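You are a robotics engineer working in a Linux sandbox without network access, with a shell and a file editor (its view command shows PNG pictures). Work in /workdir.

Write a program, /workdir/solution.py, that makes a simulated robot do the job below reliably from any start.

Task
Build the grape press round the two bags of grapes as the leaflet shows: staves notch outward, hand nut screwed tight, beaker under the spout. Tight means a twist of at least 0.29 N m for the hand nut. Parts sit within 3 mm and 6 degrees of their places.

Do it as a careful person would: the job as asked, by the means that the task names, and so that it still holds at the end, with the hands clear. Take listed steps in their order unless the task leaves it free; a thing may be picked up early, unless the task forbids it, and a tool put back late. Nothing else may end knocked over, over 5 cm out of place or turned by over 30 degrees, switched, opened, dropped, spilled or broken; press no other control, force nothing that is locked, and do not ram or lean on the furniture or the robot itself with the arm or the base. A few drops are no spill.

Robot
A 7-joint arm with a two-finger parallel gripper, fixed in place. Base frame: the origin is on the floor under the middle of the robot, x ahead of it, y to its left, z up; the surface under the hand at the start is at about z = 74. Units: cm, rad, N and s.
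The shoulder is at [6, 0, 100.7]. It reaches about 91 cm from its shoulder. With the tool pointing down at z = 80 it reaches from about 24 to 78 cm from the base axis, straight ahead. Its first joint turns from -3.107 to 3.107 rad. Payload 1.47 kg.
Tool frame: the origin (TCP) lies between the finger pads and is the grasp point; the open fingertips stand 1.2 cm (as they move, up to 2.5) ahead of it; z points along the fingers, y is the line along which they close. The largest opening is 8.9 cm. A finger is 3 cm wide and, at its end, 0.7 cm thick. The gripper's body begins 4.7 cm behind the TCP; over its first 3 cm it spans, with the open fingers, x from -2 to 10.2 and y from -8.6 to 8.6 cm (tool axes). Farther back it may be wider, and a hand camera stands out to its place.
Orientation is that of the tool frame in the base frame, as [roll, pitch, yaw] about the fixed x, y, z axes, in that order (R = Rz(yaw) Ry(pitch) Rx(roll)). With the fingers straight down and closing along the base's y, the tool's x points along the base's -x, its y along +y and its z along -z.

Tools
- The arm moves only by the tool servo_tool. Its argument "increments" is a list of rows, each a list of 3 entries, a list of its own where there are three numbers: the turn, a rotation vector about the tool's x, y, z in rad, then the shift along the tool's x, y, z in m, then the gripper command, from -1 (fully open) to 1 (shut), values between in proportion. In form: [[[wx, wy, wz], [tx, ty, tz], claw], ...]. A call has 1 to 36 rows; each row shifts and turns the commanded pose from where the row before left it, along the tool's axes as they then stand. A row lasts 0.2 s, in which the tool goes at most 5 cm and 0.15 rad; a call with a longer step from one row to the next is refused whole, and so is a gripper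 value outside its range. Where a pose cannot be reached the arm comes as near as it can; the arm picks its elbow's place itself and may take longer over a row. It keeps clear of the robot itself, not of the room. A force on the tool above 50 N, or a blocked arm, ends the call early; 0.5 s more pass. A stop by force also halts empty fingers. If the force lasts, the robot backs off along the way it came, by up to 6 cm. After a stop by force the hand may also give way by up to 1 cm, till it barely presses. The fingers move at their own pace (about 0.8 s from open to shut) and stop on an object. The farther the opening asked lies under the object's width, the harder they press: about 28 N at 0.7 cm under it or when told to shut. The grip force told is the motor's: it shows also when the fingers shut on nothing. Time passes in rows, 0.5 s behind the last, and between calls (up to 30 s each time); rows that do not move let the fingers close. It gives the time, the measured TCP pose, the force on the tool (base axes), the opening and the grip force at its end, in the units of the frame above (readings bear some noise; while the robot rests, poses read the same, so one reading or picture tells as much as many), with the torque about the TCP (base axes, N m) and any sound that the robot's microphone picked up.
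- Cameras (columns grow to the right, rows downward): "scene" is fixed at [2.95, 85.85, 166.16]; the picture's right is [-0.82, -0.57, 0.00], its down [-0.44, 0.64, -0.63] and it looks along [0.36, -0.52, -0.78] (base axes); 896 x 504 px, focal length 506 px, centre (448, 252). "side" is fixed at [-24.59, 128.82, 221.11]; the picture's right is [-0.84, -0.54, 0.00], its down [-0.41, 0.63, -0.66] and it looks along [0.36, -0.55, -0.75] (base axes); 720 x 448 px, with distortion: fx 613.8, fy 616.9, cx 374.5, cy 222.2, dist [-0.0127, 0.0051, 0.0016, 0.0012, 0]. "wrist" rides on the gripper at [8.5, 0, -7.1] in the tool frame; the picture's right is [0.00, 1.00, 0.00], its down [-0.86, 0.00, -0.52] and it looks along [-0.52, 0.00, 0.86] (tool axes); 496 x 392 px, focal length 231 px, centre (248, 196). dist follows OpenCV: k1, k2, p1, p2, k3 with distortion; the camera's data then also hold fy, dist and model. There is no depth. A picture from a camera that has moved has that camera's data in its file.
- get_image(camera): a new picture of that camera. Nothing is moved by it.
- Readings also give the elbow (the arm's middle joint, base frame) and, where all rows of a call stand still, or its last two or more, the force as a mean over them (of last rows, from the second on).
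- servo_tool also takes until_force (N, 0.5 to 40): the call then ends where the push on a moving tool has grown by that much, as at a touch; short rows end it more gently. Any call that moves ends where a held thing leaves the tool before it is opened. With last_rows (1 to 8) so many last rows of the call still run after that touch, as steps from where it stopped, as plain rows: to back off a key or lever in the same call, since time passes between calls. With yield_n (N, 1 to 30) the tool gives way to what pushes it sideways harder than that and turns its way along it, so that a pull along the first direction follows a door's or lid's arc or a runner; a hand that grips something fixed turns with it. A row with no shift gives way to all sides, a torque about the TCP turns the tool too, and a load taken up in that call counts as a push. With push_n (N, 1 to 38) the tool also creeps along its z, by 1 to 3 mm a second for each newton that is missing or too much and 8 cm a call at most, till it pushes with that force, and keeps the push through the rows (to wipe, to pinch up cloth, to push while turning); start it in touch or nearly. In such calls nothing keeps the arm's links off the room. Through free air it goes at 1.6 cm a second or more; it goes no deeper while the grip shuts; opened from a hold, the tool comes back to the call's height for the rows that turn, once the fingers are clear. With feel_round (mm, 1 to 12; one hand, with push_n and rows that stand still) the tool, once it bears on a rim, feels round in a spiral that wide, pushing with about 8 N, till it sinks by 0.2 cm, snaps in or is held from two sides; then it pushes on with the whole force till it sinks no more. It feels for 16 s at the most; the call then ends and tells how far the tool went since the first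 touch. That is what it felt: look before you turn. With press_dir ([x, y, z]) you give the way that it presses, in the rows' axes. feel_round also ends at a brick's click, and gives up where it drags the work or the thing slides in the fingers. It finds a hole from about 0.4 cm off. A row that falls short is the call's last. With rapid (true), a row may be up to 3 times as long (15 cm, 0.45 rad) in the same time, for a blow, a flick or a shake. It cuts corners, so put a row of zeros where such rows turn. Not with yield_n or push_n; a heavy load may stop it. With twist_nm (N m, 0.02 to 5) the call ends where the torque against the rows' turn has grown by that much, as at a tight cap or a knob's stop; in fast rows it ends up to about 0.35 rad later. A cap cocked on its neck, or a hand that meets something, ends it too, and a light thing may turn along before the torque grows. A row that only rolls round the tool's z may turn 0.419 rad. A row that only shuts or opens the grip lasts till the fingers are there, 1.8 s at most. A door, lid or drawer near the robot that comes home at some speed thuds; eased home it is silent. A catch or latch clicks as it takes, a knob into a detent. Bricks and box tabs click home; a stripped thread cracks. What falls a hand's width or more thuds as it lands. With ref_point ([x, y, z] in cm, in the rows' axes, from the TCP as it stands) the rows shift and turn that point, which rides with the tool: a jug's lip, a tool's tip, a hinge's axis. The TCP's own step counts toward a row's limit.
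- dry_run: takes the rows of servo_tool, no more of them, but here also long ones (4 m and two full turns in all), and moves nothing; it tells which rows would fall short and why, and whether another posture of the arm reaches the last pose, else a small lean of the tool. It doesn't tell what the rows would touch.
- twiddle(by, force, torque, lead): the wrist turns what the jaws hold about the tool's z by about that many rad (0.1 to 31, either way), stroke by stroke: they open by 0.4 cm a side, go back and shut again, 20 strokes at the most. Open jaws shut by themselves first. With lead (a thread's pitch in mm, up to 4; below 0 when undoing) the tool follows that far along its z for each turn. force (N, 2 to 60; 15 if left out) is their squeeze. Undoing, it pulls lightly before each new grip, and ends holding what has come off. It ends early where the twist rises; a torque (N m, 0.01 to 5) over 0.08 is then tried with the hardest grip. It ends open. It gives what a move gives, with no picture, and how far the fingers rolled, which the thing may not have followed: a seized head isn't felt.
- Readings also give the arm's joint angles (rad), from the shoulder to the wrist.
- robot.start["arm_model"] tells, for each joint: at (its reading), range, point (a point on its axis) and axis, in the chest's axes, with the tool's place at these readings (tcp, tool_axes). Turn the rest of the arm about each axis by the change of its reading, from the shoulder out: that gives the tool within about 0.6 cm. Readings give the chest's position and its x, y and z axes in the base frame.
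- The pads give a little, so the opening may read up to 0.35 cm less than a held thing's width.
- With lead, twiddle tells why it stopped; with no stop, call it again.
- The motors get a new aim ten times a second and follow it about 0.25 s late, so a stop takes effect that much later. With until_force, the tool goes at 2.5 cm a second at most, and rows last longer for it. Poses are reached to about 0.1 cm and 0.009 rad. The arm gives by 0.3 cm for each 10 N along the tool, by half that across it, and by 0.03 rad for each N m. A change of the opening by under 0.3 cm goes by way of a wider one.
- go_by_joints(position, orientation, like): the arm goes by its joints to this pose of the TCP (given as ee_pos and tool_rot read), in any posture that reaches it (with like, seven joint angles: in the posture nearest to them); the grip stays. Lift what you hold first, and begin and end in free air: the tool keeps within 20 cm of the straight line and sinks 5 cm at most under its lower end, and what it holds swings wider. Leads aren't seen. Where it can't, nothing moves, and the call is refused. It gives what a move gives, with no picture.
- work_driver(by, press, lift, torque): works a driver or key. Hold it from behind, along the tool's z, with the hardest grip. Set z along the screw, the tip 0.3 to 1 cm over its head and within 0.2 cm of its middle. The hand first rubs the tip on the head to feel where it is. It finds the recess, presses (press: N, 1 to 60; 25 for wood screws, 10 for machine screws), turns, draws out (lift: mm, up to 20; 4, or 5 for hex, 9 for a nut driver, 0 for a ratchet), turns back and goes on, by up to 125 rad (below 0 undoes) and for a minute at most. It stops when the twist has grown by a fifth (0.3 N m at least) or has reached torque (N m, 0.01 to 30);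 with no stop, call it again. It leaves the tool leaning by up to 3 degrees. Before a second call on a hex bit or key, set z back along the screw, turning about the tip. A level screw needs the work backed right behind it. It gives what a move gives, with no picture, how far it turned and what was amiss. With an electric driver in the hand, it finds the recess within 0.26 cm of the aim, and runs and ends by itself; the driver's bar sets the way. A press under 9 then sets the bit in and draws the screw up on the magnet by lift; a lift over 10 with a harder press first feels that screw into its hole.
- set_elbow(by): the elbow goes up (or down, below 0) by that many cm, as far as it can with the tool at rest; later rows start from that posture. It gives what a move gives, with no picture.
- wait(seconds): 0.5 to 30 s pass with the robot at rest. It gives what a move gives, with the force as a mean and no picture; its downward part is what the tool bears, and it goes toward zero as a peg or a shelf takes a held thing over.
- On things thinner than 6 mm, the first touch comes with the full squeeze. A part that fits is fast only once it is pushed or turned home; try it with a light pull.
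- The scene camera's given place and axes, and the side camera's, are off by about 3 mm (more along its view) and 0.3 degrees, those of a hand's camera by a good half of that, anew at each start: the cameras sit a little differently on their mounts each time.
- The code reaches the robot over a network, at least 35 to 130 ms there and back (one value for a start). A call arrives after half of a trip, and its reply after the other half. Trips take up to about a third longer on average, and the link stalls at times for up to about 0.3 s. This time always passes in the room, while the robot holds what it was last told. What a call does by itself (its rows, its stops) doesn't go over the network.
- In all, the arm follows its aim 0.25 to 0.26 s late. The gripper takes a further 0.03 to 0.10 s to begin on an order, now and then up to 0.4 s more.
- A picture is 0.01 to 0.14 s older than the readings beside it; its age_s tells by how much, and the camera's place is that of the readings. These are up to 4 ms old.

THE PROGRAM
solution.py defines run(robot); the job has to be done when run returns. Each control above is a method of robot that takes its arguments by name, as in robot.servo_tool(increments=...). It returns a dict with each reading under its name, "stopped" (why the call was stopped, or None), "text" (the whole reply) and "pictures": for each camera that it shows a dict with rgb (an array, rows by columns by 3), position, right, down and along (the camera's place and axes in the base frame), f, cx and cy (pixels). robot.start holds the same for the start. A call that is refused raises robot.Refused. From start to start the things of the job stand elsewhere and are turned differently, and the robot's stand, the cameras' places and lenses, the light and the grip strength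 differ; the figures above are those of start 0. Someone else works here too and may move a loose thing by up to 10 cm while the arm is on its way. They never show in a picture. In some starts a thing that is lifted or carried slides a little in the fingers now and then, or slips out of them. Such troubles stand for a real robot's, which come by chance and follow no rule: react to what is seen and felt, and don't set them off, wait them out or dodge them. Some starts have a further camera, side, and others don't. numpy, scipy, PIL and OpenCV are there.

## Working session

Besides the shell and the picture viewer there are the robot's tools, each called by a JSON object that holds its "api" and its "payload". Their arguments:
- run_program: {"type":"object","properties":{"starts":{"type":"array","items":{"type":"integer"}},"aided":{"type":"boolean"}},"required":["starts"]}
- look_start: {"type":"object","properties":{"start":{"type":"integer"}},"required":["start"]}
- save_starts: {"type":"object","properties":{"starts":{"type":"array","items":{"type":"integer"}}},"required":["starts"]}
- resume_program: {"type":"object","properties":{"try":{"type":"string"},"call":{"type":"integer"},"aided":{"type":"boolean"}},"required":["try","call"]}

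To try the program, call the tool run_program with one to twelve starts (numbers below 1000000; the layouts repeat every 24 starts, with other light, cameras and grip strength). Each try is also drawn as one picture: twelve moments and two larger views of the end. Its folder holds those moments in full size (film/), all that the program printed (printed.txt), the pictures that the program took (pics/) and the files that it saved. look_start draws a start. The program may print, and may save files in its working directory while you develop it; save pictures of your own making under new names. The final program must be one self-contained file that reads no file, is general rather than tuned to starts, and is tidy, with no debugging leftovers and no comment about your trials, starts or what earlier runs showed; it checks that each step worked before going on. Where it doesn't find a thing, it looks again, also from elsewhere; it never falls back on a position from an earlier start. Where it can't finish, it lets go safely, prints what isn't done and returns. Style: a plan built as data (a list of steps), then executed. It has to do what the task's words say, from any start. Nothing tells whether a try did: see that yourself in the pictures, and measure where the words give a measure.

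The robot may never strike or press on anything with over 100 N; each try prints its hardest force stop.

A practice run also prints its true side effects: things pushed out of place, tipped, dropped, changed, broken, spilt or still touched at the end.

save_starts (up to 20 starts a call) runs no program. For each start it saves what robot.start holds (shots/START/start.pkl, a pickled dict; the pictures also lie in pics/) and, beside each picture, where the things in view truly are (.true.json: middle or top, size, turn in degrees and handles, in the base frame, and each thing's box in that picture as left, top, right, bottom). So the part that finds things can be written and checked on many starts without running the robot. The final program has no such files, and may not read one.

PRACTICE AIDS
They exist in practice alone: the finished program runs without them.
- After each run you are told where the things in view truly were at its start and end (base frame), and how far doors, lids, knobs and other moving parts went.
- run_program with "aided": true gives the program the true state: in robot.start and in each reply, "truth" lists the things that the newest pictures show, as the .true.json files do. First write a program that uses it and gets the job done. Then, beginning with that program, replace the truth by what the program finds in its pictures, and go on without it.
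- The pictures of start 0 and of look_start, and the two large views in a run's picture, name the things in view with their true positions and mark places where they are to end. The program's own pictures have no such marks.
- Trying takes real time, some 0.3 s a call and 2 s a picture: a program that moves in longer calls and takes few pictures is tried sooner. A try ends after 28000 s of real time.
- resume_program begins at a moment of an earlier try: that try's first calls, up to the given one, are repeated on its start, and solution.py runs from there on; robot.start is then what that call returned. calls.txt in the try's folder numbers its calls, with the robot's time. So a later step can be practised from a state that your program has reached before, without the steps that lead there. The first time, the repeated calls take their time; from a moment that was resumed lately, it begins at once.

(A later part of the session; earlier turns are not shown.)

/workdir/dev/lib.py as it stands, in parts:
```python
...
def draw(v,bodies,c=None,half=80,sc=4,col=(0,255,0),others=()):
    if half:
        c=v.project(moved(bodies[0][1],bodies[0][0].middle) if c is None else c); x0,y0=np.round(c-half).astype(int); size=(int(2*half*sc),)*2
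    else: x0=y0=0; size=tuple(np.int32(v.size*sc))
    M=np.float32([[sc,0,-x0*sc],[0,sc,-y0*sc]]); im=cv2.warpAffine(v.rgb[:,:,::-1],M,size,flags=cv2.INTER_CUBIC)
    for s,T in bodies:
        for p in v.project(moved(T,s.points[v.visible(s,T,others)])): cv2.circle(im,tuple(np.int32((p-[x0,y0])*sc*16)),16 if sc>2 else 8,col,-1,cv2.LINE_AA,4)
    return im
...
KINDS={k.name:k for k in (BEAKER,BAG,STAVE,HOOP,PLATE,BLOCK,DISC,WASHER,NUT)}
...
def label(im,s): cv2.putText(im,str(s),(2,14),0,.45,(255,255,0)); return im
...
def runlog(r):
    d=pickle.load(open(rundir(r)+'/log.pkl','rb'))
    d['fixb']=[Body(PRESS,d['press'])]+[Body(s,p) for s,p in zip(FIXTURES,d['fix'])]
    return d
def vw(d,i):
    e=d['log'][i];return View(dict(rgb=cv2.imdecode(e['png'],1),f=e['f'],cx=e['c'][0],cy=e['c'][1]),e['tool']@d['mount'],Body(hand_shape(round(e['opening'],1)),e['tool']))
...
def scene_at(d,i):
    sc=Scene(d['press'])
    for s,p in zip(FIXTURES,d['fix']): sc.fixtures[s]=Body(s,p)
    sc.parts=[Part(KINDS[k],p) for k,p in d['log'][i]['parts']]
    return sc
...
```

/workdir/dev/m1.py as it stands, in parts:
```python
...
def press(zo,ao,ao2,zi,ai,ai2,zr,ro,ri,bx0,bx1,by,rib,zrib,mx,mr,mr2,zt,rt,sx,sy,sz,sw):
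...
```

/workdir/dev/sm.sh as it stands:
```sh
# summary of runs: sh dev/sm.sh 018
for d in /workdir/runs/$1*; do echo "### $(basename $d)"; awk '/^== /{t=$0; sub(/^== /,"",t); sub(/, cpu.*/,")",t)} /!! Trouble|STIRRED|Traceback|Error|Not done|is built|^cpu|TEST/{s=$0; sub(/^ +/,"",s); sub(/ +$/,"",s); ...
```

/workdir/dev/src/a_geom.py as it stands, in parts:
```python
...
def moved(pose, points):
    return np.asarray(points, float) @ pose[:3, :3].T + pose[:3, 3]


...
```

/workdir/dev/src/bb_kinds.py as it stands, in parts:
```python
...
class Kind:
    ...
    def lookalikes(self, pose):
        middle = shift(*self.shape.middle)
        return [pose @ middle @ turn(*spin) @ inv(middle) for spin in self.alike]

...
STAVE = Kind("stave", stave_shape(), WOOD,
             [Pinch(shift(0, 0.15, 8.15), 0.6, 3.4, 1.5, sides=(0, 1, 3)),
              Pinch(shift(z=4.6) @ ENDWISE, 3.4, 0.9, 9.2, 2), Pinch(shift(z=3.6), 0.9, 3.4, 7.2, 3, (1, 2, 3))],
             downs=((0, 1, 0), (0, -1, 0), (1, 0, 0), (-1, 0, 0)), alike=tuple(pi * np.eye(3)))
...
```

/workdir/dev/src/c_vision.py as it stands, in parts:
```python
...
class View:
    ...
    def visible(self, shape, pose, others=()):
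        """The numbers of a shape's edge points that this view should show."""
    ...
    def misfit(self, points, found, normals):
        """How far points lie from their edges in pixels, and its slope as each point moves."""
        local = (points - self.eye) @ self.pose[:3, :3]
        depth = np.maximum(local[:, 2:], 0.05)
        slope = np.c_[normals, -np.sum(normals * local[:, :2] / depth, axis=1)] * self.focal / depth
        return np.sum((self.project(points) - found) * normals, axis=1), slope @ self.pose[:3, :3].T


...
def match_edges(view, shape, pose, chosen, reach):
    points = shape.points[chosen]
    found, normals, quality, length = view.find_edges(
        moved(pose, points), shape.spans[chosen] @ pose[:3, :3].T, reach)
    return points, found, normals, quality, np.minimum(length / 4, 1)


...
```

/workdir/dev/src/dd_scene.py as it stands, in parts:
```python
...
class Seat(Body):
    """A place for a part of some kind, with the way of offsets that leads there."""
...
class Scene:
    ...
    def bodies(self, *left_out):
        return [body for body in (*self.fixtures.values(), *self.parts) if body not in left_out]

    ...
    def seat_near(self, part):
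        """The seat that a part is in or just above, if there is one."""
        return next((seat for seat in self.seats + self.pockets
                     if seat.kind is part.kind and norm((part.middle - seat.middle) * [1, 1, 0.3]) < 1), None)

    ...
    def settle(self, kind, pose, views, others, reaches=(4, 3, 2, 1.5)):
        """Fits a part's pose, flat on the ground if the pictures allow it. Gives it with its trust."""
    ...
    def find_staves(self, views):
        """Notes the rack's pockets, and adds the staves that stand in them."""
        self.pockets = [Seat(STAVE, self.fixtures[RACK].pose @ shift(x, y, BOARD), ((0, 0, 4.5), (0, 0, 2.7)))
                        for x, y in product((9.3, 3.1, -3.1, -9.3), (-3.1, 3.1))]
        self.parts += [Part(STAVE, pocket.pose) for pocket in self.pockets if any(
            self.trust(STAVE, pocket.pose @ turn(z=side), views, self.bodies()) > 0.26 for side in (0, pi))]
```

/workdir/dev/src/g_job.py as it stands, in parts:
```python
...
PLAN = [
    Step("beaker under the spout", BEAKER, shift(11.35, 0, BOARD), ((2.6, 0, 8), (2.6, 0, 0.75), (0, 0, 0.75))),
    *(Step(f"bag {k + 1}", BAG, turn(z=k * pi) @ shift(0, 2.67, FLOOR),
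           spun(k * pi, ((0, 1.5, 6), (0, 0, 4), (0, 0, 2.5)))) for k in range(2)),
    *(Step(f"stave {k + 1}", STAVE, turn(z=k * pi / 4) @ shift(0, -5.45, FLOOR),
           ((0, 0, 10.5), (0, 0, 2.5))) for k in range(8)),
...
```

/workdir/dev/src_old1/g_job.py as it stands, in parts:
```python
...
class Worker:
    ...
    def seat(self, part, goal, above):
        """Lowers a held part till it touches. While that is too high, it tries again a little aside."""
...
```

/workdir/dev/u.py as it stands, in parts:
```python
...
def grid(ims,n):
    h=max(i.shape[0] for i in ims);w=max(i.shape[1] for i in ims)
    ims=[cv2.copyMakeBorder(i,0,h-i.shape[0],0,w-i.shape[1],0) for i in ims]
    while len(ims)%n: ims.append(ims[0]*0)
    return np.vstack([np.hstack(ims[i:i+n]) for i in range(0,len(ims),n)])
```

```bash
cd /workdir; sh dev/sm.sh 019 | grep -v 'slipped out' | cut -c1-140
```

```text
### 019_start26
  bag 2 /1 (call 81): TEST drop bag [27.76 -4.23 23.26] u0,-45 y71.6
    found bag [27.59 -0.44 1.11] u0,0 y72.6 0.73
  stave 2 /2 (call 196): the fingers missed the stave
     x2
  stave 2 /4 (call 223): the stave has moved
  stave 2 /5 (call 233): the fingers missed the stave
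  stave 2 /6 (call 245): the stave has moved
  stave 2 /7 (call 255): the fingers missed the stave
  stave 2 /8 (call 267): the stave has moved
  stave 2 /9 (call 278): the fingers missed the stave
     x8
  stave 2 /16 (call 371): Not done: stave 2, stave 3, stave 4, stave 5, stave 6, stave 7, stave 8, hoop, half plate 1, half plate 2, block 1
  stave 2 /16 (call 371): cpu 169
### 019_start31
  beaker under the spout /1 (call 0): TEST drop beaker [31.03 3.54 9.18] u130,45 y10.8
    found beaker [32.61 4.28 3.73] u877,481 y118.7 0.72
  stave 7 /1 (call 360): TEST drop stave [-22.00 -1.67 13.18] u-37,27 y-39.6
    found stave [-9.78 1.61 1.27] u14,-1000 y-179.0 0.69
  stave 7 /3 (call 420): the hand cannot get at a part
     x14
  stave 7 /16 (call 479): Not done: stave 7, stave 8, hoop, half plate 1, half plate 2, block 1, block 2, disc, washer, hand nut
  stave 7 /16 (call 479): cpu 130
### 019_start35
  bag 2 /1 (call 84): TEST drop bag [18.58 7.22 23.47] u18,-1 y-166.1
    found bag [-55.83 9.42 3.58] u532,-812v y-155.3 0.42
  bag 2 /2 (call 103): the bag is not where it was
  bag 2 /3 (call 131): no bag is to be seen
    found bag [15.48 4.92 2.51] u473,-881 y-152.0 0.55
  bag 2 /4 (call 171): the fingers missed the bag
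  bag 2 /5 (call 206): the bag has moved
     x2
  bag 2 /8 (call 254): the bag is not where it was
    found bag [24.57 6.52 2.93] u709,-705 y-134.9 0.83
  bag 2 /9 (call 259): STIRRED beaker [11.38 0.01 1.10] u0,-0 y15.3
    found bag [29.16 2.64 2.91] u-694,720 y44.0 0.82
  beaker under the spout /3 (call 283): STIRRED beaker [11.38 0.01 1.10] u0,-0 y15.3
  beaker under the spout /3 (call 283): the beaker is not where it was
    found beaker [8.98 -0.79 1.54] u4,4 y41.9 0.5
    found beaker [19.51 2.06 4.12] u-885,-180v y3.5 0.68
  beaker under the spout /7 (call 399): the robot refused: it found no way there; nothing moved
  stave 2 /1 (call 553): TEST drop stave [-16.67 -12.03 10.42] u-1,-6 y10.8
    found stave [-18.77 -18.00 0.45] u999,-54v y-93.1 0.71
  stave 2 /2 (call 573): the robot refused: it found no way there; nothing moved
  stave 5 /1 (call 715): the stave sits askew in the fingers
  stave 5 /2 (call 740): the stave does not go in
  stave 5 /3 (call 758): the stave sits askew in the fingers
  stave 5 /4 (call 774): the stave is not where it was
    found stave [-21.44 -1.03 2.00] u816,-510 y53.9 0.74
  stave 8 /1 (call 982): TEST drop stave [-3.81 -3.83 17.71] u-0,-2 y-45.1
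  stave 8 /2 (call 1001): no stave is to be seen
    found stave [-4.16 -4.38 9.41] u115,125 y-34.1 0.39
  hoop /1 (call 1057): TEST drop hoop [-23.41 7.17 15.16] u4,3 y15.6
    found hoop [-22.68 7.40 1.10] u0,-0 y-164.5 0.69
  half plate 1 /1 (call 1117): TEST drop half plate [33.07 0.61 16.89] u-9,-8 y-69.6
    found half plate [33.04 0.48 1.10] u0,-0 y-69.5 0.73
  half plate 2 /1 (call 1179): the half plate has moved
  half plate 2 /2 (call 1187): the half plate is not where it was
    found half plate [54.01 20.06 -0.00] u0,-0 y-3.1 0.57
  block 2 /1 (call 1292): TEST drop block [-2.21 0.61 23.67] u-3,7 y-90.5
    found block [-2.21 0.10 16.00] u270,11 y-92.0 0.7
  washer /1 (call 1379): TEST drop washer [1.75 14.84 14.65] u0,-7 y99.8
    found washer [1.94 13.93 -0.00] u0,-0 y38.7 0.85
  hand nut /2 (call 1463): TEST torque [(np.float64(1.049), 0.26), (np.float64(1.04), 0.22), (np.float64(1.03), 0.42), (np.float64(1.016), 0
  hand nut /2 (call 1463): The press is built and the hand nut is tight.
  hand nut /2 (call 1463): cpu 1097
### 019_start37
  bag 1 /1 (call 51): TEST drop bag [13.32 6.40 15.64] u19,-133 y-79.6
  bag 1 /2 (call 70): STIRRED block [15.31 11.49 0.58] u-142,-12 y175.9
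    found bag [-53.78 6.07 1.87] u-349,352 y146.2 0.38
  bag 1 /2 (call 70): the block is not where it was
    found block [17.97 20.31 0.01] u-0,-0 y-175.1 0.55
  bag 1 /3 (call 98): the bag is not where it was
    found bag [16.43 15.45 1.74] u996,81 y-85.1 0.53
  bag 1 /5 (call 162): the robot refused: it found no way there; nothing moved
    found bag [37.48 -15.33 1.11] u-0,-0 y136.9 0.7
    found bag [24.58 4.27 3.03] u-612,-791 y-37.8 0.65
    found bag [31.05 2.36 3.05] u993,-121 y83.0 0.73
     x2
  bag 1 /16 (call 476): Not done: bag 1, bag 2, stave 1, stave 2, stave 3, stave 4, stave 5, stave 6, stave 7, stave 8, hoop, half plate 1, 
  bag 1 /16 (call 476): cpu 208
```

```bash
cd /workdir; cat > dev/lg.sh <<'E'
# sh dev/lg.sh 019_start26 FROMCALL TOCALL [grep pattern]
awk -v a=$2 -v b=$3 '/^ +#[0-9]+ /{n=substr($1,2)+0} n>=a&&n<=b' /workdir/runs/$1/printed.txt | grep -v '^[a-z]' | grep -E "${4:-.}" | sed -E 's/^ +//; s/ t[0-9]+ / /; s/STOP stopped in row/r/; s/: touch//; s/ +/ /g; s/, cpu [0-9]+//' | awk '/PIC/{printf "p%s ",$3; next}{print}' | cut -c1-170
E
grep -A9 'TEST torque' runs/019_start35/printed.txt | sed 's/np.float64//g' | grep -E 'TEST|exam'; grep 'examine hand' runs/019_start35/printed.txt | tail -2 | head -1; sh dev/lg.sh 019_start26 140 232 'PIC|==|exam|grip|put|Troub|servo3|servo2[0-9]|held'
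```

```text
TEST torque [((1.049), 0.26), ((1.04), 0.22), ((1.03), 0.42), ((1.016), 0.34), ((1.005), 0.29), ((0.997), 0.27), ((0.974), 0.31), ((0.963), 0.29), ((0.951), 0.25), ((0.941), 0.27), ((0.931), 0.23), ((0.918), 0.17)]
    examine hand nut: [-0.00 -0.03 19.47] u-1,9 y135.8 trust 0.77 moved [0.04 0.  ] each [0.76 0.76]
    examine hand nut: [-0.01 -0.00 19.49] u-1,7 y135.6 trust 0.77 moved [0.22 0.23] each [0.76 0.77]
p43 p44 examine bag: [-0.07 -2.61 7.26] u-0,0 y-178.9 trust 0.80 moved [0.15 0.02] each [0.61 0.74]
== stave 1 /1 (call 143)
p45 p46 examine stave: [-19.37 -7.01 1.11] u0,-0 y0.9 trust 0.56 moved [0.04 0. ] each [0.56 0.53]
grip stave w 0.6 [-19.86 -6.87 11.32] u259,4v y-179.1 tip [0.14 0.15 7.84] cost 0.55 way [[0.0, 0.0, 4.5], [0.0, 0.0, 2.7]]
#148 servo3 T[-18.19 -8.47 19.88] u-377,33v y13.5 F[-0.2 -0.9 0. ] o2.22 
p47 #152 servo3 T[-19.90 -6.84 11.36] u257,3v y-179.2 F[ 0.8 0.4 -0.1] o0.6 
p48 held: change [-0.006, -0.005, -0.016, -0.004, -0.017, -0.001] 0.636335951026009 [-19.15 -7.02 8.53] u-17,-4 y0.9
put stave [-0.00 -5.45 7.20] u-0,-0 y0.0
p49 held: change [-0.001, 0.002, -0.007, 0.001, 0.003, 0.001] 0.7363012287227462 [-0.06 -5.55 17.64] u-2,3 y-0.2
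p50 held: change [0.001, -0.004, 0.003, 0.004, 0.001, -0.003] 0.6925742141752171 [0.16 -5.48 9.65] u1,8 y-0.1
#163 servo22 u12 L[-0.07 -5.48 7.22] u4,2 y-0.1 F[0.4 0. 0.9] o0.6 r 22 
#164 servo3 T[-0.49 -5.33 17.44] u245,2v y179.7 F[-0.1 0.3 -0.3] o0.77 
== stave 1 /2 (call 166)
p51 p52 examine stave: [-0.09 -5.46 7.23] u11,4 y-0.2 trust 0.58 moved [0.03 0.01] each [0.62 0.52]
== stave 2 /1 (call 170)
p53 p54 examine stave: [-19.22 -13.23 10.37] u1,7v y-179.1 trust 0.49 moved [9.25 3.14] each [0.42 0.53]
grip stave w 0.9 [-20.27 -13.25 10.76] u501,13v y-179.3 tip [-0.18 0. 1.75] cost 3.36 way [[0.0, 0.0, 4.5], [0.0, 0.0, 2.7]]
#176 servo3 T[-18.03 -14.57 19.86] u-379,8v y17.4 F[ 0.1 -0.5 -0.8] o2.49 
p55 #180 servo3 T[-20.25 -13.20 10.88] u501,10v y-179.5 F[ 0.2 -0.1 0. ] o0.93 
p56 held: change [0.996, 0.022, 1.802, -0.006, -0.02, 0.006] 0.6225086195511625 [-19.14 -13.22 15.70] u20,13v y-179.5
put stave [39.25 -11.25 2.81] u-707,707 y-4.5
p57 held: change [0.033, -0.006, -0.019, 0.001, -0.0, -0.003] 0.6812448770465084 [39.21 -11.20 7.91] u-711,704 y-119.9
p58 held: change [0.012, -0.002, -0.01, -0.001, -0.002, -0.0] 0.6801481318408792 [39.27 -11.24 5.83] u-708,706v y-153.5
#193 servo25 u12 L[39.30 -11.20 2.84] u-708,706 y-25.4 F[-1.4 -0.6 3.1] o0.93 r 25 
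#194 servo3 T[41.15 -13.04 3.77] u-627,615v y135.3 F[ 0. 0. -0.2] o1.19 
== stave 2 /2 (call 196)
p59 p60 examine stave: [39.33 -11.35 2.81] u-703,711 y179.4 trust 0.41 moved [0.16 3.14] each [0.4 0.41]
grip stave w 0.6 [31.97 -4.11 3.83] u609,-616v y-45.3 tip [0.2 0.15 8.2 ] cost 0.91 way [[0.0, 0.0, 4.0]]
#202 servo3 T[38.21 -11.98 13.85] u-140,352v y16.8 F[0.1 0.2 0.1] o2.2 
p61 #208 servo3 T[32.00 -4.10 3.84] u609,-618v y-45.2 F[-0.1 1.5 -0.6] o0.02 
#209 servo3 T[32.00 -4.10 3.84] u609,-618v y-45.2 F[-0.2 0.8 -0.2] o2.19 
!! Trouble the fingers missed the stave
== stave 2 /3 (call 209)
p62 p63 examine stave: [39.35 -11.36 2.81] u-702,712 y-168.4 trust 0.36 moved [0.02 0. ] each [0.29 0.41]
grip stave w 0.6 [32.00 -4.11 3.83] u608,-617v y-45.4 tip [0.2 0.15 8.2 ] cost 0.91 way [[0.0, 0.0, 4.0]]
#216 servo3 T[38.26 -12.17 13.76] u-141,354v y16.8 F[-0.2 -0.6 -0.3] o2.19 
p64 #222 servo3 T[31.95 -4.16 3.85] u608,-617v y-45.3 F[-0.1 -0.3 0.6] o0.0 
#223 servo3 T[31.95 -4.16 3.85] u608,-617v y-45.3 F[ 0.6 0.7 -0.2] o2.2 
!! Trouble the fingers missed the stave
== stave 2 /4 (call 223)
p65 p66 examine stave: [39.33 -11.35 2.81] u-699,715 y-174.6 trust 0.37 moved [0.03 0. ] each [0.32 0.4 ]
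grip stave w 0.6 [31.79 -3.85 4.24] u350,-357v y134.4 tip [0.7 0.15 9.41] cost 3.63 way [[0.0, 0.0, 4.0]]
#230 servo3 T[38.28 -12.14 13.79] u-137,355v y16.9 F[-0.2 0.5 -0.5] o2.2 
```

```bash
cd /workdir/dev; python - <<'E'
from lib import *
d=runlog('019_start26');ims=[]
for pl in (1,0):
  for i in (53,54,59,60):
    e=d['log'][i];B=[(KINDS[k].shape,p) for k,p in e['fits'][-1:]];ims.append(label(draw(vw(d,i),[] if pl else B,c=moved(B[0][1],B[0][0].middle),half=60,sc=3),i))
cv2.imwrite('../v/a.png',grid(ims,4))
E
```

```text
(no output)
```

View /workdir/v/a.png

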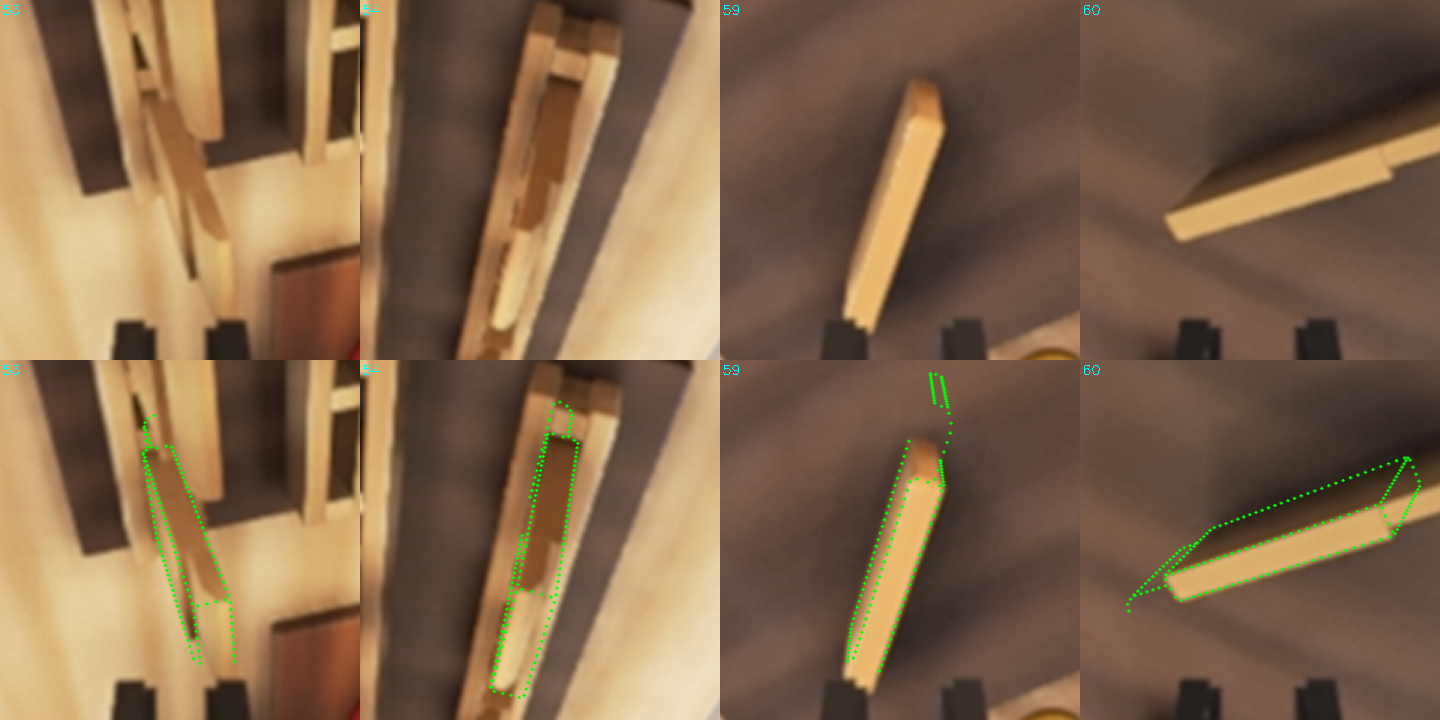

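```bash
cd /workdir/dev; cat >> lib.py <<'E'
def inspections(r):
    d=runlog(r);L=d['log']
    for i in range(12,len(L)):
        if L[i]['fits'] and L[i-1]['fits'] and not L[i]['load'] and L[i]['fits'][-1][1] is L[i-1]['fits'][-1][1]:
            k,P=L[i]['fits'][-1];sc=scene_at(d,i);tp=min([p for p in sc.parts if p.kind is KINDS[k]],key=lambda p:norm(p.middle-moved(P,p.shape.middle)))
            yield d,i,sc,tp,P
E
cat > t16.py <<'E'
from lib import *
def raw(shape,pose,views,others):
    g=t=0
    for view in views:
        chosen = view.visible(shape, pose, others)
        if len(chosen):
            points, found, normals, quality, share = match_edges(view, shape, pose, chosen, 2)
            error = view.misfit(moved(pose, points), found, normals)[0]
            g+=(share*quality*np.exp(-0.5*(error/.9)**2)).sum();t+=share.sum()
    return g,t
for r in sys.argv[1:]:
    R=[]
    for d,i,sc,tp,P in inspections(r):
        if tp.kind is not STAVE: continue
        sc.find_staves([]);sc.seats=[Seat(s.kind,sc.press@s.place,s.way) for s in PLAN];seat=sc.seat_near(tp)
        if not seat or norm(seat.middle-moved(P,tp.shape.middle))>.3: continue
        V=[vw(d,i-1),vw(d,i)];o=sc.bodies(tp);a=sc.settle(STAVE,seat.pose,V,o);F=[a]+[sc.settle(STAVE,p,V,o) for p in STAVE.lookalikes(a[0])]
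        G=np.array([raw(STAVE.shape,p,V,o) for p,_ in F]);T=np.array([t for _,t in F]);m=G[:,0]/G[:,1];l=G[:,0]-.4*G[:,1]
        R.append('%s%d %.2f/%.2f/%.0f'%('p' if seat in sc.pockets else 's',i,T[0]/T[1:].max(),m[0]/m[1:].max(),l[0]-l[1:].max()))
    print(r,'; '.join(R),flush=True)
E
export OMP_NUM_THREADS=1 OPENBLAS_NUM_THREADS=1; python t16.py 019_start26 018_start42 018_start29 >/tmp/a & python t16.py 019_start31 019_start35; wait; cat /tmp/a
```

```text
019_start31 p53 1.09/1.05/9; s59 1.27/1.28/22; p61 0.92/1.08/11; s67 1.44/1.24/21; p69 1.00/1.14/14; s75 1.28/1.34/22; p77 1.06/1.18/18; s84 1.15/1.15/15; p86 1.20/1.18/15; s92 1.18/1.20/15; p94 1.03/0.96/3; s100 1.06/1.00/5; p102 1.06/1.11/11
019_start35 p172 1.28/1.12/12; s178 1.14/1.15/13; p180 1.00/1.20/24; s202 1.37/1.33/19; p204 1.17/1.16/19; s210 1.09/1.10/9; p212 1.14/1.13/12; s219 0.98/1.00/2; p221 1.24/1.01/7; p245 0.98/0.92/-3; s265 1.36/1.24/19; p267 1.22/1.06/12; s273 1.22/1.16/15; p275 0.87/0.98/1; s295 1.14/1.20/21; p297 1.07/1.07/8; s327 1.09/1.13/9
019_start26 p46 1.07/1.00/1; s52 1.13/1.13/11; p54 0.87/1.01/4
018_start42 p42 0.99/1.10/7; s51 1.07/1.23/16; p53 1.02/1.14/18; s59 1.41/1.24/18; p61 1.00/1.15/14; p67 1.00/1.13/15; s71 1.15/1.22/15; p73 0.98/1.14/15; p79 1.06/1.08/9; s81 0.93/1.04/4; p83 1.07/1.20/17; s89 1.10/1.11/10; s102 1.05/1.02/4; p104 1.08/1.13/15; s110 1.06/1.00/4; p112 1.12/1.16/18; s118 1.07/1.22/15; p120 1.03/1.11/11; s126 1.14/1.20/13
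018_start29 p43 1.00/0.99/1; p73 1.04/1.04/6; p90 1.01/1.09/9
```

```bash
cd /workdir; sh dev/lg.sh 019_start37 51 400 '==|exam|grip|put|Troub|found|STOP' | grep -v 'servo2[0-9] u8' | cut -c1-135 | sed 's/ way.*//'
```

```text
examine beaker: [11.46 0.01 1.11] u-0,-0 y15.7 trust 0.70 moved [0.13 0.01] each [0.67 0.71]
== bag 1 /1 (call 51)
examine bag: [29.67 7.84 1.10] u-0,0 y-176.9 trust 0.85 moved [0.02 0. ] each [0.85 0.82]
grip bag w 3.8 [32.50 8.00 6.75] u-258,-14v y3.1 tip [-2.21 0. 3.29] cost 2.00
put bag [-0.00 2.67 7.20] u-0,0 y0.0
!! Trouble the part slipped out of the fingers
== bag 1 /2 (call 70)
found bag [-53.78 6.07 1.87] u-349,352 y146.2 0.38
examine block: [14.93 10.34 1.37] u148,989v y171.5 trust 0.07 moved [1.44 1.61] each [0.03 0.11]
!! Trouble the block is not where it was
== bag 1 /3 (call 98)
found block [17.97 20.31 0.01] u-0,-0 y-175.1 0.55
examine bag: [-53.53 6.27 1.58] u-488,253 y146.0 trust 0.16 moved [0.43 0.17] each [0.03 0.3 ]
!! Trouble the bag is not where it was
== bag 1 /4 (call 115)
found bag [16.43 15.45 1.74] u996,81 y-85.1 0.53
examine block: [17.91 20.30 0.00] u-0,0 y-175.0 trust 0.74 moved [0.06 0. ] each [0.74 0.71]
examine bag: [16.38 15.30 1.60] u995,90 y-84.7 trust 0.54 moved [0.22 0.01] each [0.56 0.51]
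examine bag: [35.74 -14.03 1.11] u-0,0 y146.5 trust 0.77 moved [0.06 0.01] each [0.77 0.74]
grip bag w 3.8 [38.11 -15.60 6.75] u-216,143v y-33.5 tip [-2.21 0. 3.29] cost 2.00
#161 servo8 u14 L[35.74 -14.00 5.10] u1,-2 y146.5 F[ 0.9 -0.5 0.5] o0.02 r 8: the held thing left the tool 
!! Trouble the part slipped out of the fingers
== bag 1 /5 (call 162)
!! Trouble the robot refused: it found no
found bag [37.48 -15.33 1.11] u-0,-0 y136.9 0.7
examine bag: [37.52 -15.37 1.10] u-0,-0 y138.1 trust 0.73 moved [0.05 0.02] each [0.79 0.65]
examine bag: [16.32 15.38 1.50] u994,88 y-84.7 trust 0.58 moved [0.14 0.03] each [0.53 0.61]
grip bag w 5.8 [19.12 15.52 3.07] u57,79v y95.3 tip [0. 0.8 2.9] cost 0.21
put bag [36.05 -0.05 3.01] u-707,707v y45.0
== bag 1 /6 (call 218)
examine bag: [31.86 3.91 2.93] u700,-714v y-135.7 trust 0.71 moved [0.23 0.17] each [0.74 0.67]
grip bag w 8.1 [34.81 0.60 4.62] u-652,362v y117.6 tip [ 0.44 -0.73 3.26] cost 2.74
put bag [-0.00 2.67 7.20] u-0,0 y0.0
#235 go_by L[10.54 2.80 17.15] u151,181 y-27.7 F[-2.4 5.2 0.7] o1.44 STOP the held thing left the tool {'heard': 'thud'}
!! Trouble the part slipped out of the fingers
== bag 1 /7 (call 236)
found bag [24.58 4.27 3.03] u-612,-791 y-37.8 0.65
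examine bag: [24.50 4.18 3.15] u-606,-793v y-37.2 trust 0.72 moved [0.17 0.08] each [0.81 0.58]
grip bag w 5.8 [22.75 1.82 3.77] u-11,82v y142.8 tip [-0. -1.4 2.9] cost 0.21
put bag [31.10 2.00 3.01] u1000,0 y90.0
== bag 1 /8 (call 274)
examine bag: [36.80 2.07 3.29] u-990,6v y-90.3 trust 0.68 moved [0.2 0.14] each [0.8 0.57]
grip bag w 5.8 [33.72 2.08 4.34] u144,8v y89.7 tip [-0. -0.7 2.9] cost 0.28
put bag [31.10 2.00 3.01] u1000,0 y90.0
== bag 1 /9 (call 300)
examine bag: [36.96 2.20 2.73] u-995,35 y-92.0 trust 0.80 moved [0.96 0.11] each [0.79 0.79]
grip bag w 5.8 [34.15 2.31 3.80] u-96,-10v y88.0 tip [-0. -1.4 2.9] cost 0.21
put bag [31.10 2.00 3.01] u1000,0 y90.0
== bag 1 /10 (call 325)
examine bag: [31.20 2.16 3.25] u996,-11v y89.4 trust 0.79 moved [0.3 0.09] each [0.79 0.76]
grip bag w 5.8 [34.16 2.13 3.78] u-88,-11v y89.4 tip [-0. -1.4 2.9] cost 0.21
put bag [31.10 2.00 3.01] u1000,0 y90.0
== bag 1 /11 (call 350)
examine bag: [31.17 2.13 3.23] u997,8v y90.6 trust 0.79 moved [0.16 0.09] each [0.8 0.75]
grip bag w 5.8 [34.12 2.16 3.77] u-83,-18v y90.6 tip [-0. -1.4 2.9] cost 0.21
put bag [31.10 2.00 3.01] u1000,0 y90.0
== bag 1 /12 (call 375)
examine bag: [31.18 2.29 3.26] u994,-43v y87.9 trust 0.78 moved [0.4 0.14] each [0.78 0.76]
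grip bag w 5.8 [34.14 2.22 3.76] u-101,-68v y87.9 tip [-0. -1.4 2.9] cost 0.21
#389 go_by L[31.19 2.34 11.24] u994,-47v y87.7 F[ 0.1 -0.2 0. ] o0.0 STOP the held thing left the tool 
!! Trouble the part slipped out of the fingers
== bag 1 /13 (call 390)
```

```bash
cd /workdir; sh dev/lg.sh 019_start35 170 470 '==|exam|grip|put|Troub|found|STOP' | grep -v 'servo2[0-9] u8' | sed 's/ way.*//; s/ each.*//' | cut -c1-125; sh dev/lg.sh 019_start35 715 790 '==|exam|grip|put|Troub|found|STOP|held'  | sed 's/ way.*//; s/ each.*//; s/\(0\.[0-9][0-9]\)[0-9]\{6,\}/\1/' | cut -c1-135
```

```text
!! Trouble no bag is to be seen
== bag 2 /4 (call 171)
found bag [15.48 4.92 2.51] u473,-881 y-152.0 0.55
examine bag: [15.86 4.93 2.32] u497,-863 y-150.2 trust 0.74 moved [0.42 0.27]
grip bag w 8.1 [18.14 1.84 4.95] u-496,-74v y-67.3 tip [ 0.36 -0.9 3.61] cost 2.80
!! Trouble the fingers missed the bag
== bag 2 /5 (call 206)
examine bag: [15.58 4.99 2.03] u386,-922v y-157.2 trust 0.53 moved [0.4 0.17]
grip bag w 5.8 [16.79 2.28 4.02] u-43,17v y22.8 tip [0. 0.1 2.9] cost 0.28
!! Trouble the bag has moved
== bag 2 /6 (call 216)
examine bag: [15.69 5.06 2.08] u373,-927v y-158.0 trust 0.54 moved [0.13 0.02]
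grip bag w 5.8 [16.09 2.04 3.42] u-58,11v y-158.0 tip [0.82 0.8 2.9 ] cost 0.29
!! Trouble the bag has moved
== bag 2 /7 (call 225)
examine bag: [15.63 5.19 2.33] u337,-941v y-160.1 trust 0.52 moved [0.29 0.06]
grip bag w 5.8 [17.97 2.87 4.18] u-99,8v y-160.1 tip [1.23 0.1 2.9 ] cost 0.45
put bag [23.94 6.04 3.00] u710,-704v y-134.8
== bag 2 /8 (call 254)
examine bag: [24.42 6.50 3.00] u663,-748 y-138.4 trust 0.30 moved [0.65 0.07]
!! Trouble the bag is not where it was
== bag 2 /9 (call 259)
found bag [24.57 6.52 2.93] u709,-705 y-134.9 0.83
examine bag: [24.55 6.49 2.87] u707,-707v y-134.9 trust 0.76 moved [0.07 0.01]
grip bag w 8.1 [25.76 5.58 4.66] u530,-169v y125.4 tip [ 0.53 -0.56 3.5 ] cost 2.61
#282 servo9 u14 L[28.57 2.47 4.44] u-708,706 y45.2 F[-4.2 -0.9 7.3] o4.67 r 5: the held thing left the tool 
!! Trouble the part slipped out of the fingers
== beaker under the spout /3 (call 283)
found bag [29.16 2.64 2.91] u-694,720 y44.0 0.82
examine bag: [29.09 2.62 2.87] u-694,720 y43.9 trust 0.79 moved [0.08 0. ]
examine beaker: [11.31 -0.02 5.90] u11,26v y19.1 trust 0.21 moved [4.8 3.12]
!! Trouble the beaker is not where it was
== beaker under the spout /4 (call 305)
found beaker [8.98 -0.79 1.54] u4,4 y41.9 0.5
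examine beaker: [8.95 -0.73 1.45] u13,-14 y44.4 trust 0.66 moved [0.11 0.05]
grip beaker w 5.2 [9.94 -0.79 5.12] u-13,14v y-0.6 tip [-0.94 0. 1.4 ] cost 0.85
put beaker [11.35 -0.00 1.10] u0,0 y-0.0
#335 go_by L[14.34 0.17 8.12] u-166,-96 y-150.1 F[0.1 0.3 0.3] o0.0 STOP the held thing left the tool 
!! Trouble the part slipped out of the fingers
== beaker under the spout /5 (call 336)
found beaker [19.51 2.06 4.12] u-885,-180v y3.5 0.68
examine beaker: [19.47 2.08 4.08] u-883,-183v y-8.0 trust 0.73 moved [0.07 0.09]
grip beaker w 5.2 [16.80 1.36 4.50] u399,193v y11.7 tip [-0.7 0. 2.3] cost 0.47
put beaker [25.62 -8.37 3.71] u-704,-710v y122.1
== beaker under the spout /6 (call 372)
examine beaker: [25.83 -8.55 3.71] u-723,-691v y-51.8 trust 0.66 moved [0.36 0.03]
grip beaker w 5.2 [23.71 -10.58 4.44] u361,346v y-136.3 tip [-1.25 0. 1.79] cost 0.45
put beaker [11.35 -0.00 1.10] u0,0 y-0.0
#396 servo10 u8 L[11.38 -0.09 1.21] u1,1 y-14.9 F[-0.3 -0.6 0.3] o5.13 r 8 
== beaker under the spout /7 (call 399)
examine beaker: [11.29 -0.05 5.70] u-0,0v y-16.7 trust 0.72 moved [4.48 3.14]
grip beaker w 5.2 [11.99 -0.26 4.04] u-829,249v y163.3 tip [-1.25 0. 2.81] cost 0.45
put beaker [25.62 -8.37 3.71] u-704,-710v y122.1
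!! Trouble the robot refused: it found no
== beaker under the spout /8 (call 434)
examine beaker: [25.59 -8.17 3.71] u-698,-716v y-52.6 trust 0.66 moved [0.28 0.01]
grip beaker w 5.2 [23.54 -10.28 4.44] u349,358v y-134.3 tip [-1.25 0. 1.79] cost 0.45
put beaker [11.35 -0.00 1.10] u0,0 y-0.0
#458 servo10 u8 L[11.46 -0.02 1.31] u-2,4 y-15.1 F[-1.3 0.3 1.1] o5.12 r 7 
== beaker under the spout /9 (call 461)
examine beaker: [11.29 0.11 1.23] u14,-3 y-17.2 trust 0.67 moved [0.23 0.04]
== bag 2 /10 (call 466)
examine bag: [29.10 2.62 2.84] u-691,722 y43.8 trust 0.74 moved [0.03 0.01]
grip bag w 8.1 [26.22 5.95 4.61] u636,-364v y-62.5 tip [ 0.44 -0.73 3.26] cost 2.74
examine stave: [3.92 3.83 7.22] u-17,6 y135.0 trust 0.61 moved [0.17 0.02]
== stave 5 /1 (call 715)
examine stave: [-29.94 -8.44 1.10] u29,-1 y10.8 trust 0.57 moved [0.14 0.03]
grip stave w 0.6 [-30.16 -8.39 11.32] u226,50v y-169.3 tip [0.14 0.15 7.84] cost 0.55
held: change [0.303, 0.011, 1.108, -0.013, 0.004, 0.004] 0.75 [-29.72 -8.32 7.38] u6,-14 y10.6
put stave [-0.00 5.45 7.20] u0,0 y180.0
held: change [0.511, 0.013, 1.946, -0.004, -0.518, 0.002] 0.29 [-4.83 5.38 17.11] u495,5 y-179.3
held: change [-0.026, 0.0, 0.099, -0.002, 0.083, -0.001] 0.31 [1.01 5.52 17.81] u-81,0 y179.9
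held: change [-0.0, 0.005, 0.001, -0.003, -0.002, 0.002] 0.17 [-0.06 5.40 17.74] u-1,3 y179.8
held: change [-0.001, 0.005, 0.006, -0.004, -0.001, 0.002] 0.19 [-0.07 5.37 17.70] u4,8 y179.7
!! Trouble the stave sits askew in the fingers
== stave 5 /2 (call 740)
held: change [-0.0, 0.002, 0.003, -0.003, -0.003, 0.0] 0.19 [-0.10 5.33 17.70] u7,11 y179.6
put stave [-17.64 -6.02 1.10] u-0,-0 y11.0
held: change [-0.337, -0.021, 1.865, 0.011, 0.749, -0.005] 0.40 [-25.27 -7.58 7.40] u668,135 y9.4
held: change [0.636, -0.004, 0.988, 0.002, 0.12, -0.002] 0.38 [-19.15 -6.39 4.52] u116,28 y10.6
held: change [1.37, -0.0, 1.72, -0.0, 0.012, -0.001] 0.40 [-17.79 -6.04 3.43] u14,1 y11.1
held: change [-1.558, 0.084, -7.613, 0.008, -0.434, -0.007] 0.24 [-14.63 -5.33 14.19] u-412,-73 y11.5
held: change [0.585, -0.013, 2.309, 0.006, 0.4, -0.005] 0.38 [-20.98 -6.65 2.11] u387,84 y11.1
!! Trouble the stave does not go in
== stave 5 /3 (call 758)
held: change [0.359, 0.002, -2.355, -0.004, -0.4, 0.003] 0.23 [-14.56 -5.43 14.29] u-417,-69 y11.3
put stave [-17.64 -6.02 1.10] u-0,-0 y11.0
held: change [0.438, -0.006, 1.648, 0.004, 0.05, -0.001] 0.47 [-18.08 -6.11 3.96] u49,11 y10.9
held: change [0.435, -0.012, 1.304, 0.005, 0.813, -0.006] 0.46 [-25.08 -7.61 7.30] u713,146 y10.9
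held: change [0.352, 0.006, -2.847, -0.007, -0.859, 0.006] 0.31 [-12.38 -4.94 11.34] u-739,-150 y10.2
held: change [0.478, -0.016, 1.708, 0.004, 0.144, -0.003] 0.42 [-18.85 -6.32 3.93] u138,32 y11.2
!! Trouble the stave sits askew in the fingers
== stave 5 /4 (call 774)
held: change [0.007, -0.003, 0.023, 0.003, -0.001, -0.002] 0.42 [-18.84 -6.36 3.91] u136,35 y11.2
put stave [-17.64 -6.02 1.10] u-0,-0 y11.0
held: change [0.539, -0.0, 1.219, 0.0, 0.269, -0.0] 0.45 [-20.43 -6.54 4.57] u262,49 y11.0
held: change [1.709, -0.011, 2.046, 0.003, 0.16, -0.002] 0.35 [-19.50 -6.40 2.97] u156,35 y11.0
held: change [3.683, -0.03, -3.905, -0.013, -0.984, 0.008] 0.29 [-11.66 -4.75 12.89] u-817,-168 y9.3
held: change [0.0, 0.001, 0.001, -0.004, 0.007, 0.0] 0.31 [-17.74 -6.14 3.75] u5,-0 y11.0
```

```bash
cd /workdir; ls dev dev/src; wc -l dev/src/*
```

```text
dev:
D0.npy
collect.py
debug.py
drop.py
ed.py
ex1.py
ex_base.py
fix.pkl
kin.py
lg.sh
lib.py
m1.py
m2.py
m3.py
meas.py
mk.sh
mkr.py
mock.py
par.sh
sm.sh
src
src_old1
t1.py
t10.py
t11.py
t12.py
t13.py
t14.py
t15.py
t16.py
t2.py
t3.py
t4.py
t5.py
t6.py
t7.py
t8.py
t9.py
torque.py
u.py
x_hand.py

dev/src:
a_geom.py
b_models.py
bb_kinds.py
c_vision.py
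d_search.py
dd_scene.py
e_arm.py
f_plan.py
g_job.py
  222 dev/src/a_geom.py
  115 dev/src/b_models.py
  153 dev/src/bb_kinds.py
  204 dev/src/c_vision.py
  113 dev/src/d_search.py
  216 dev/src/dd_scene.py
  125 dev/src/e_arm.py
  253 dev/src/f_plan.py
  496 dev/src/g_job.py
 1897 total
```

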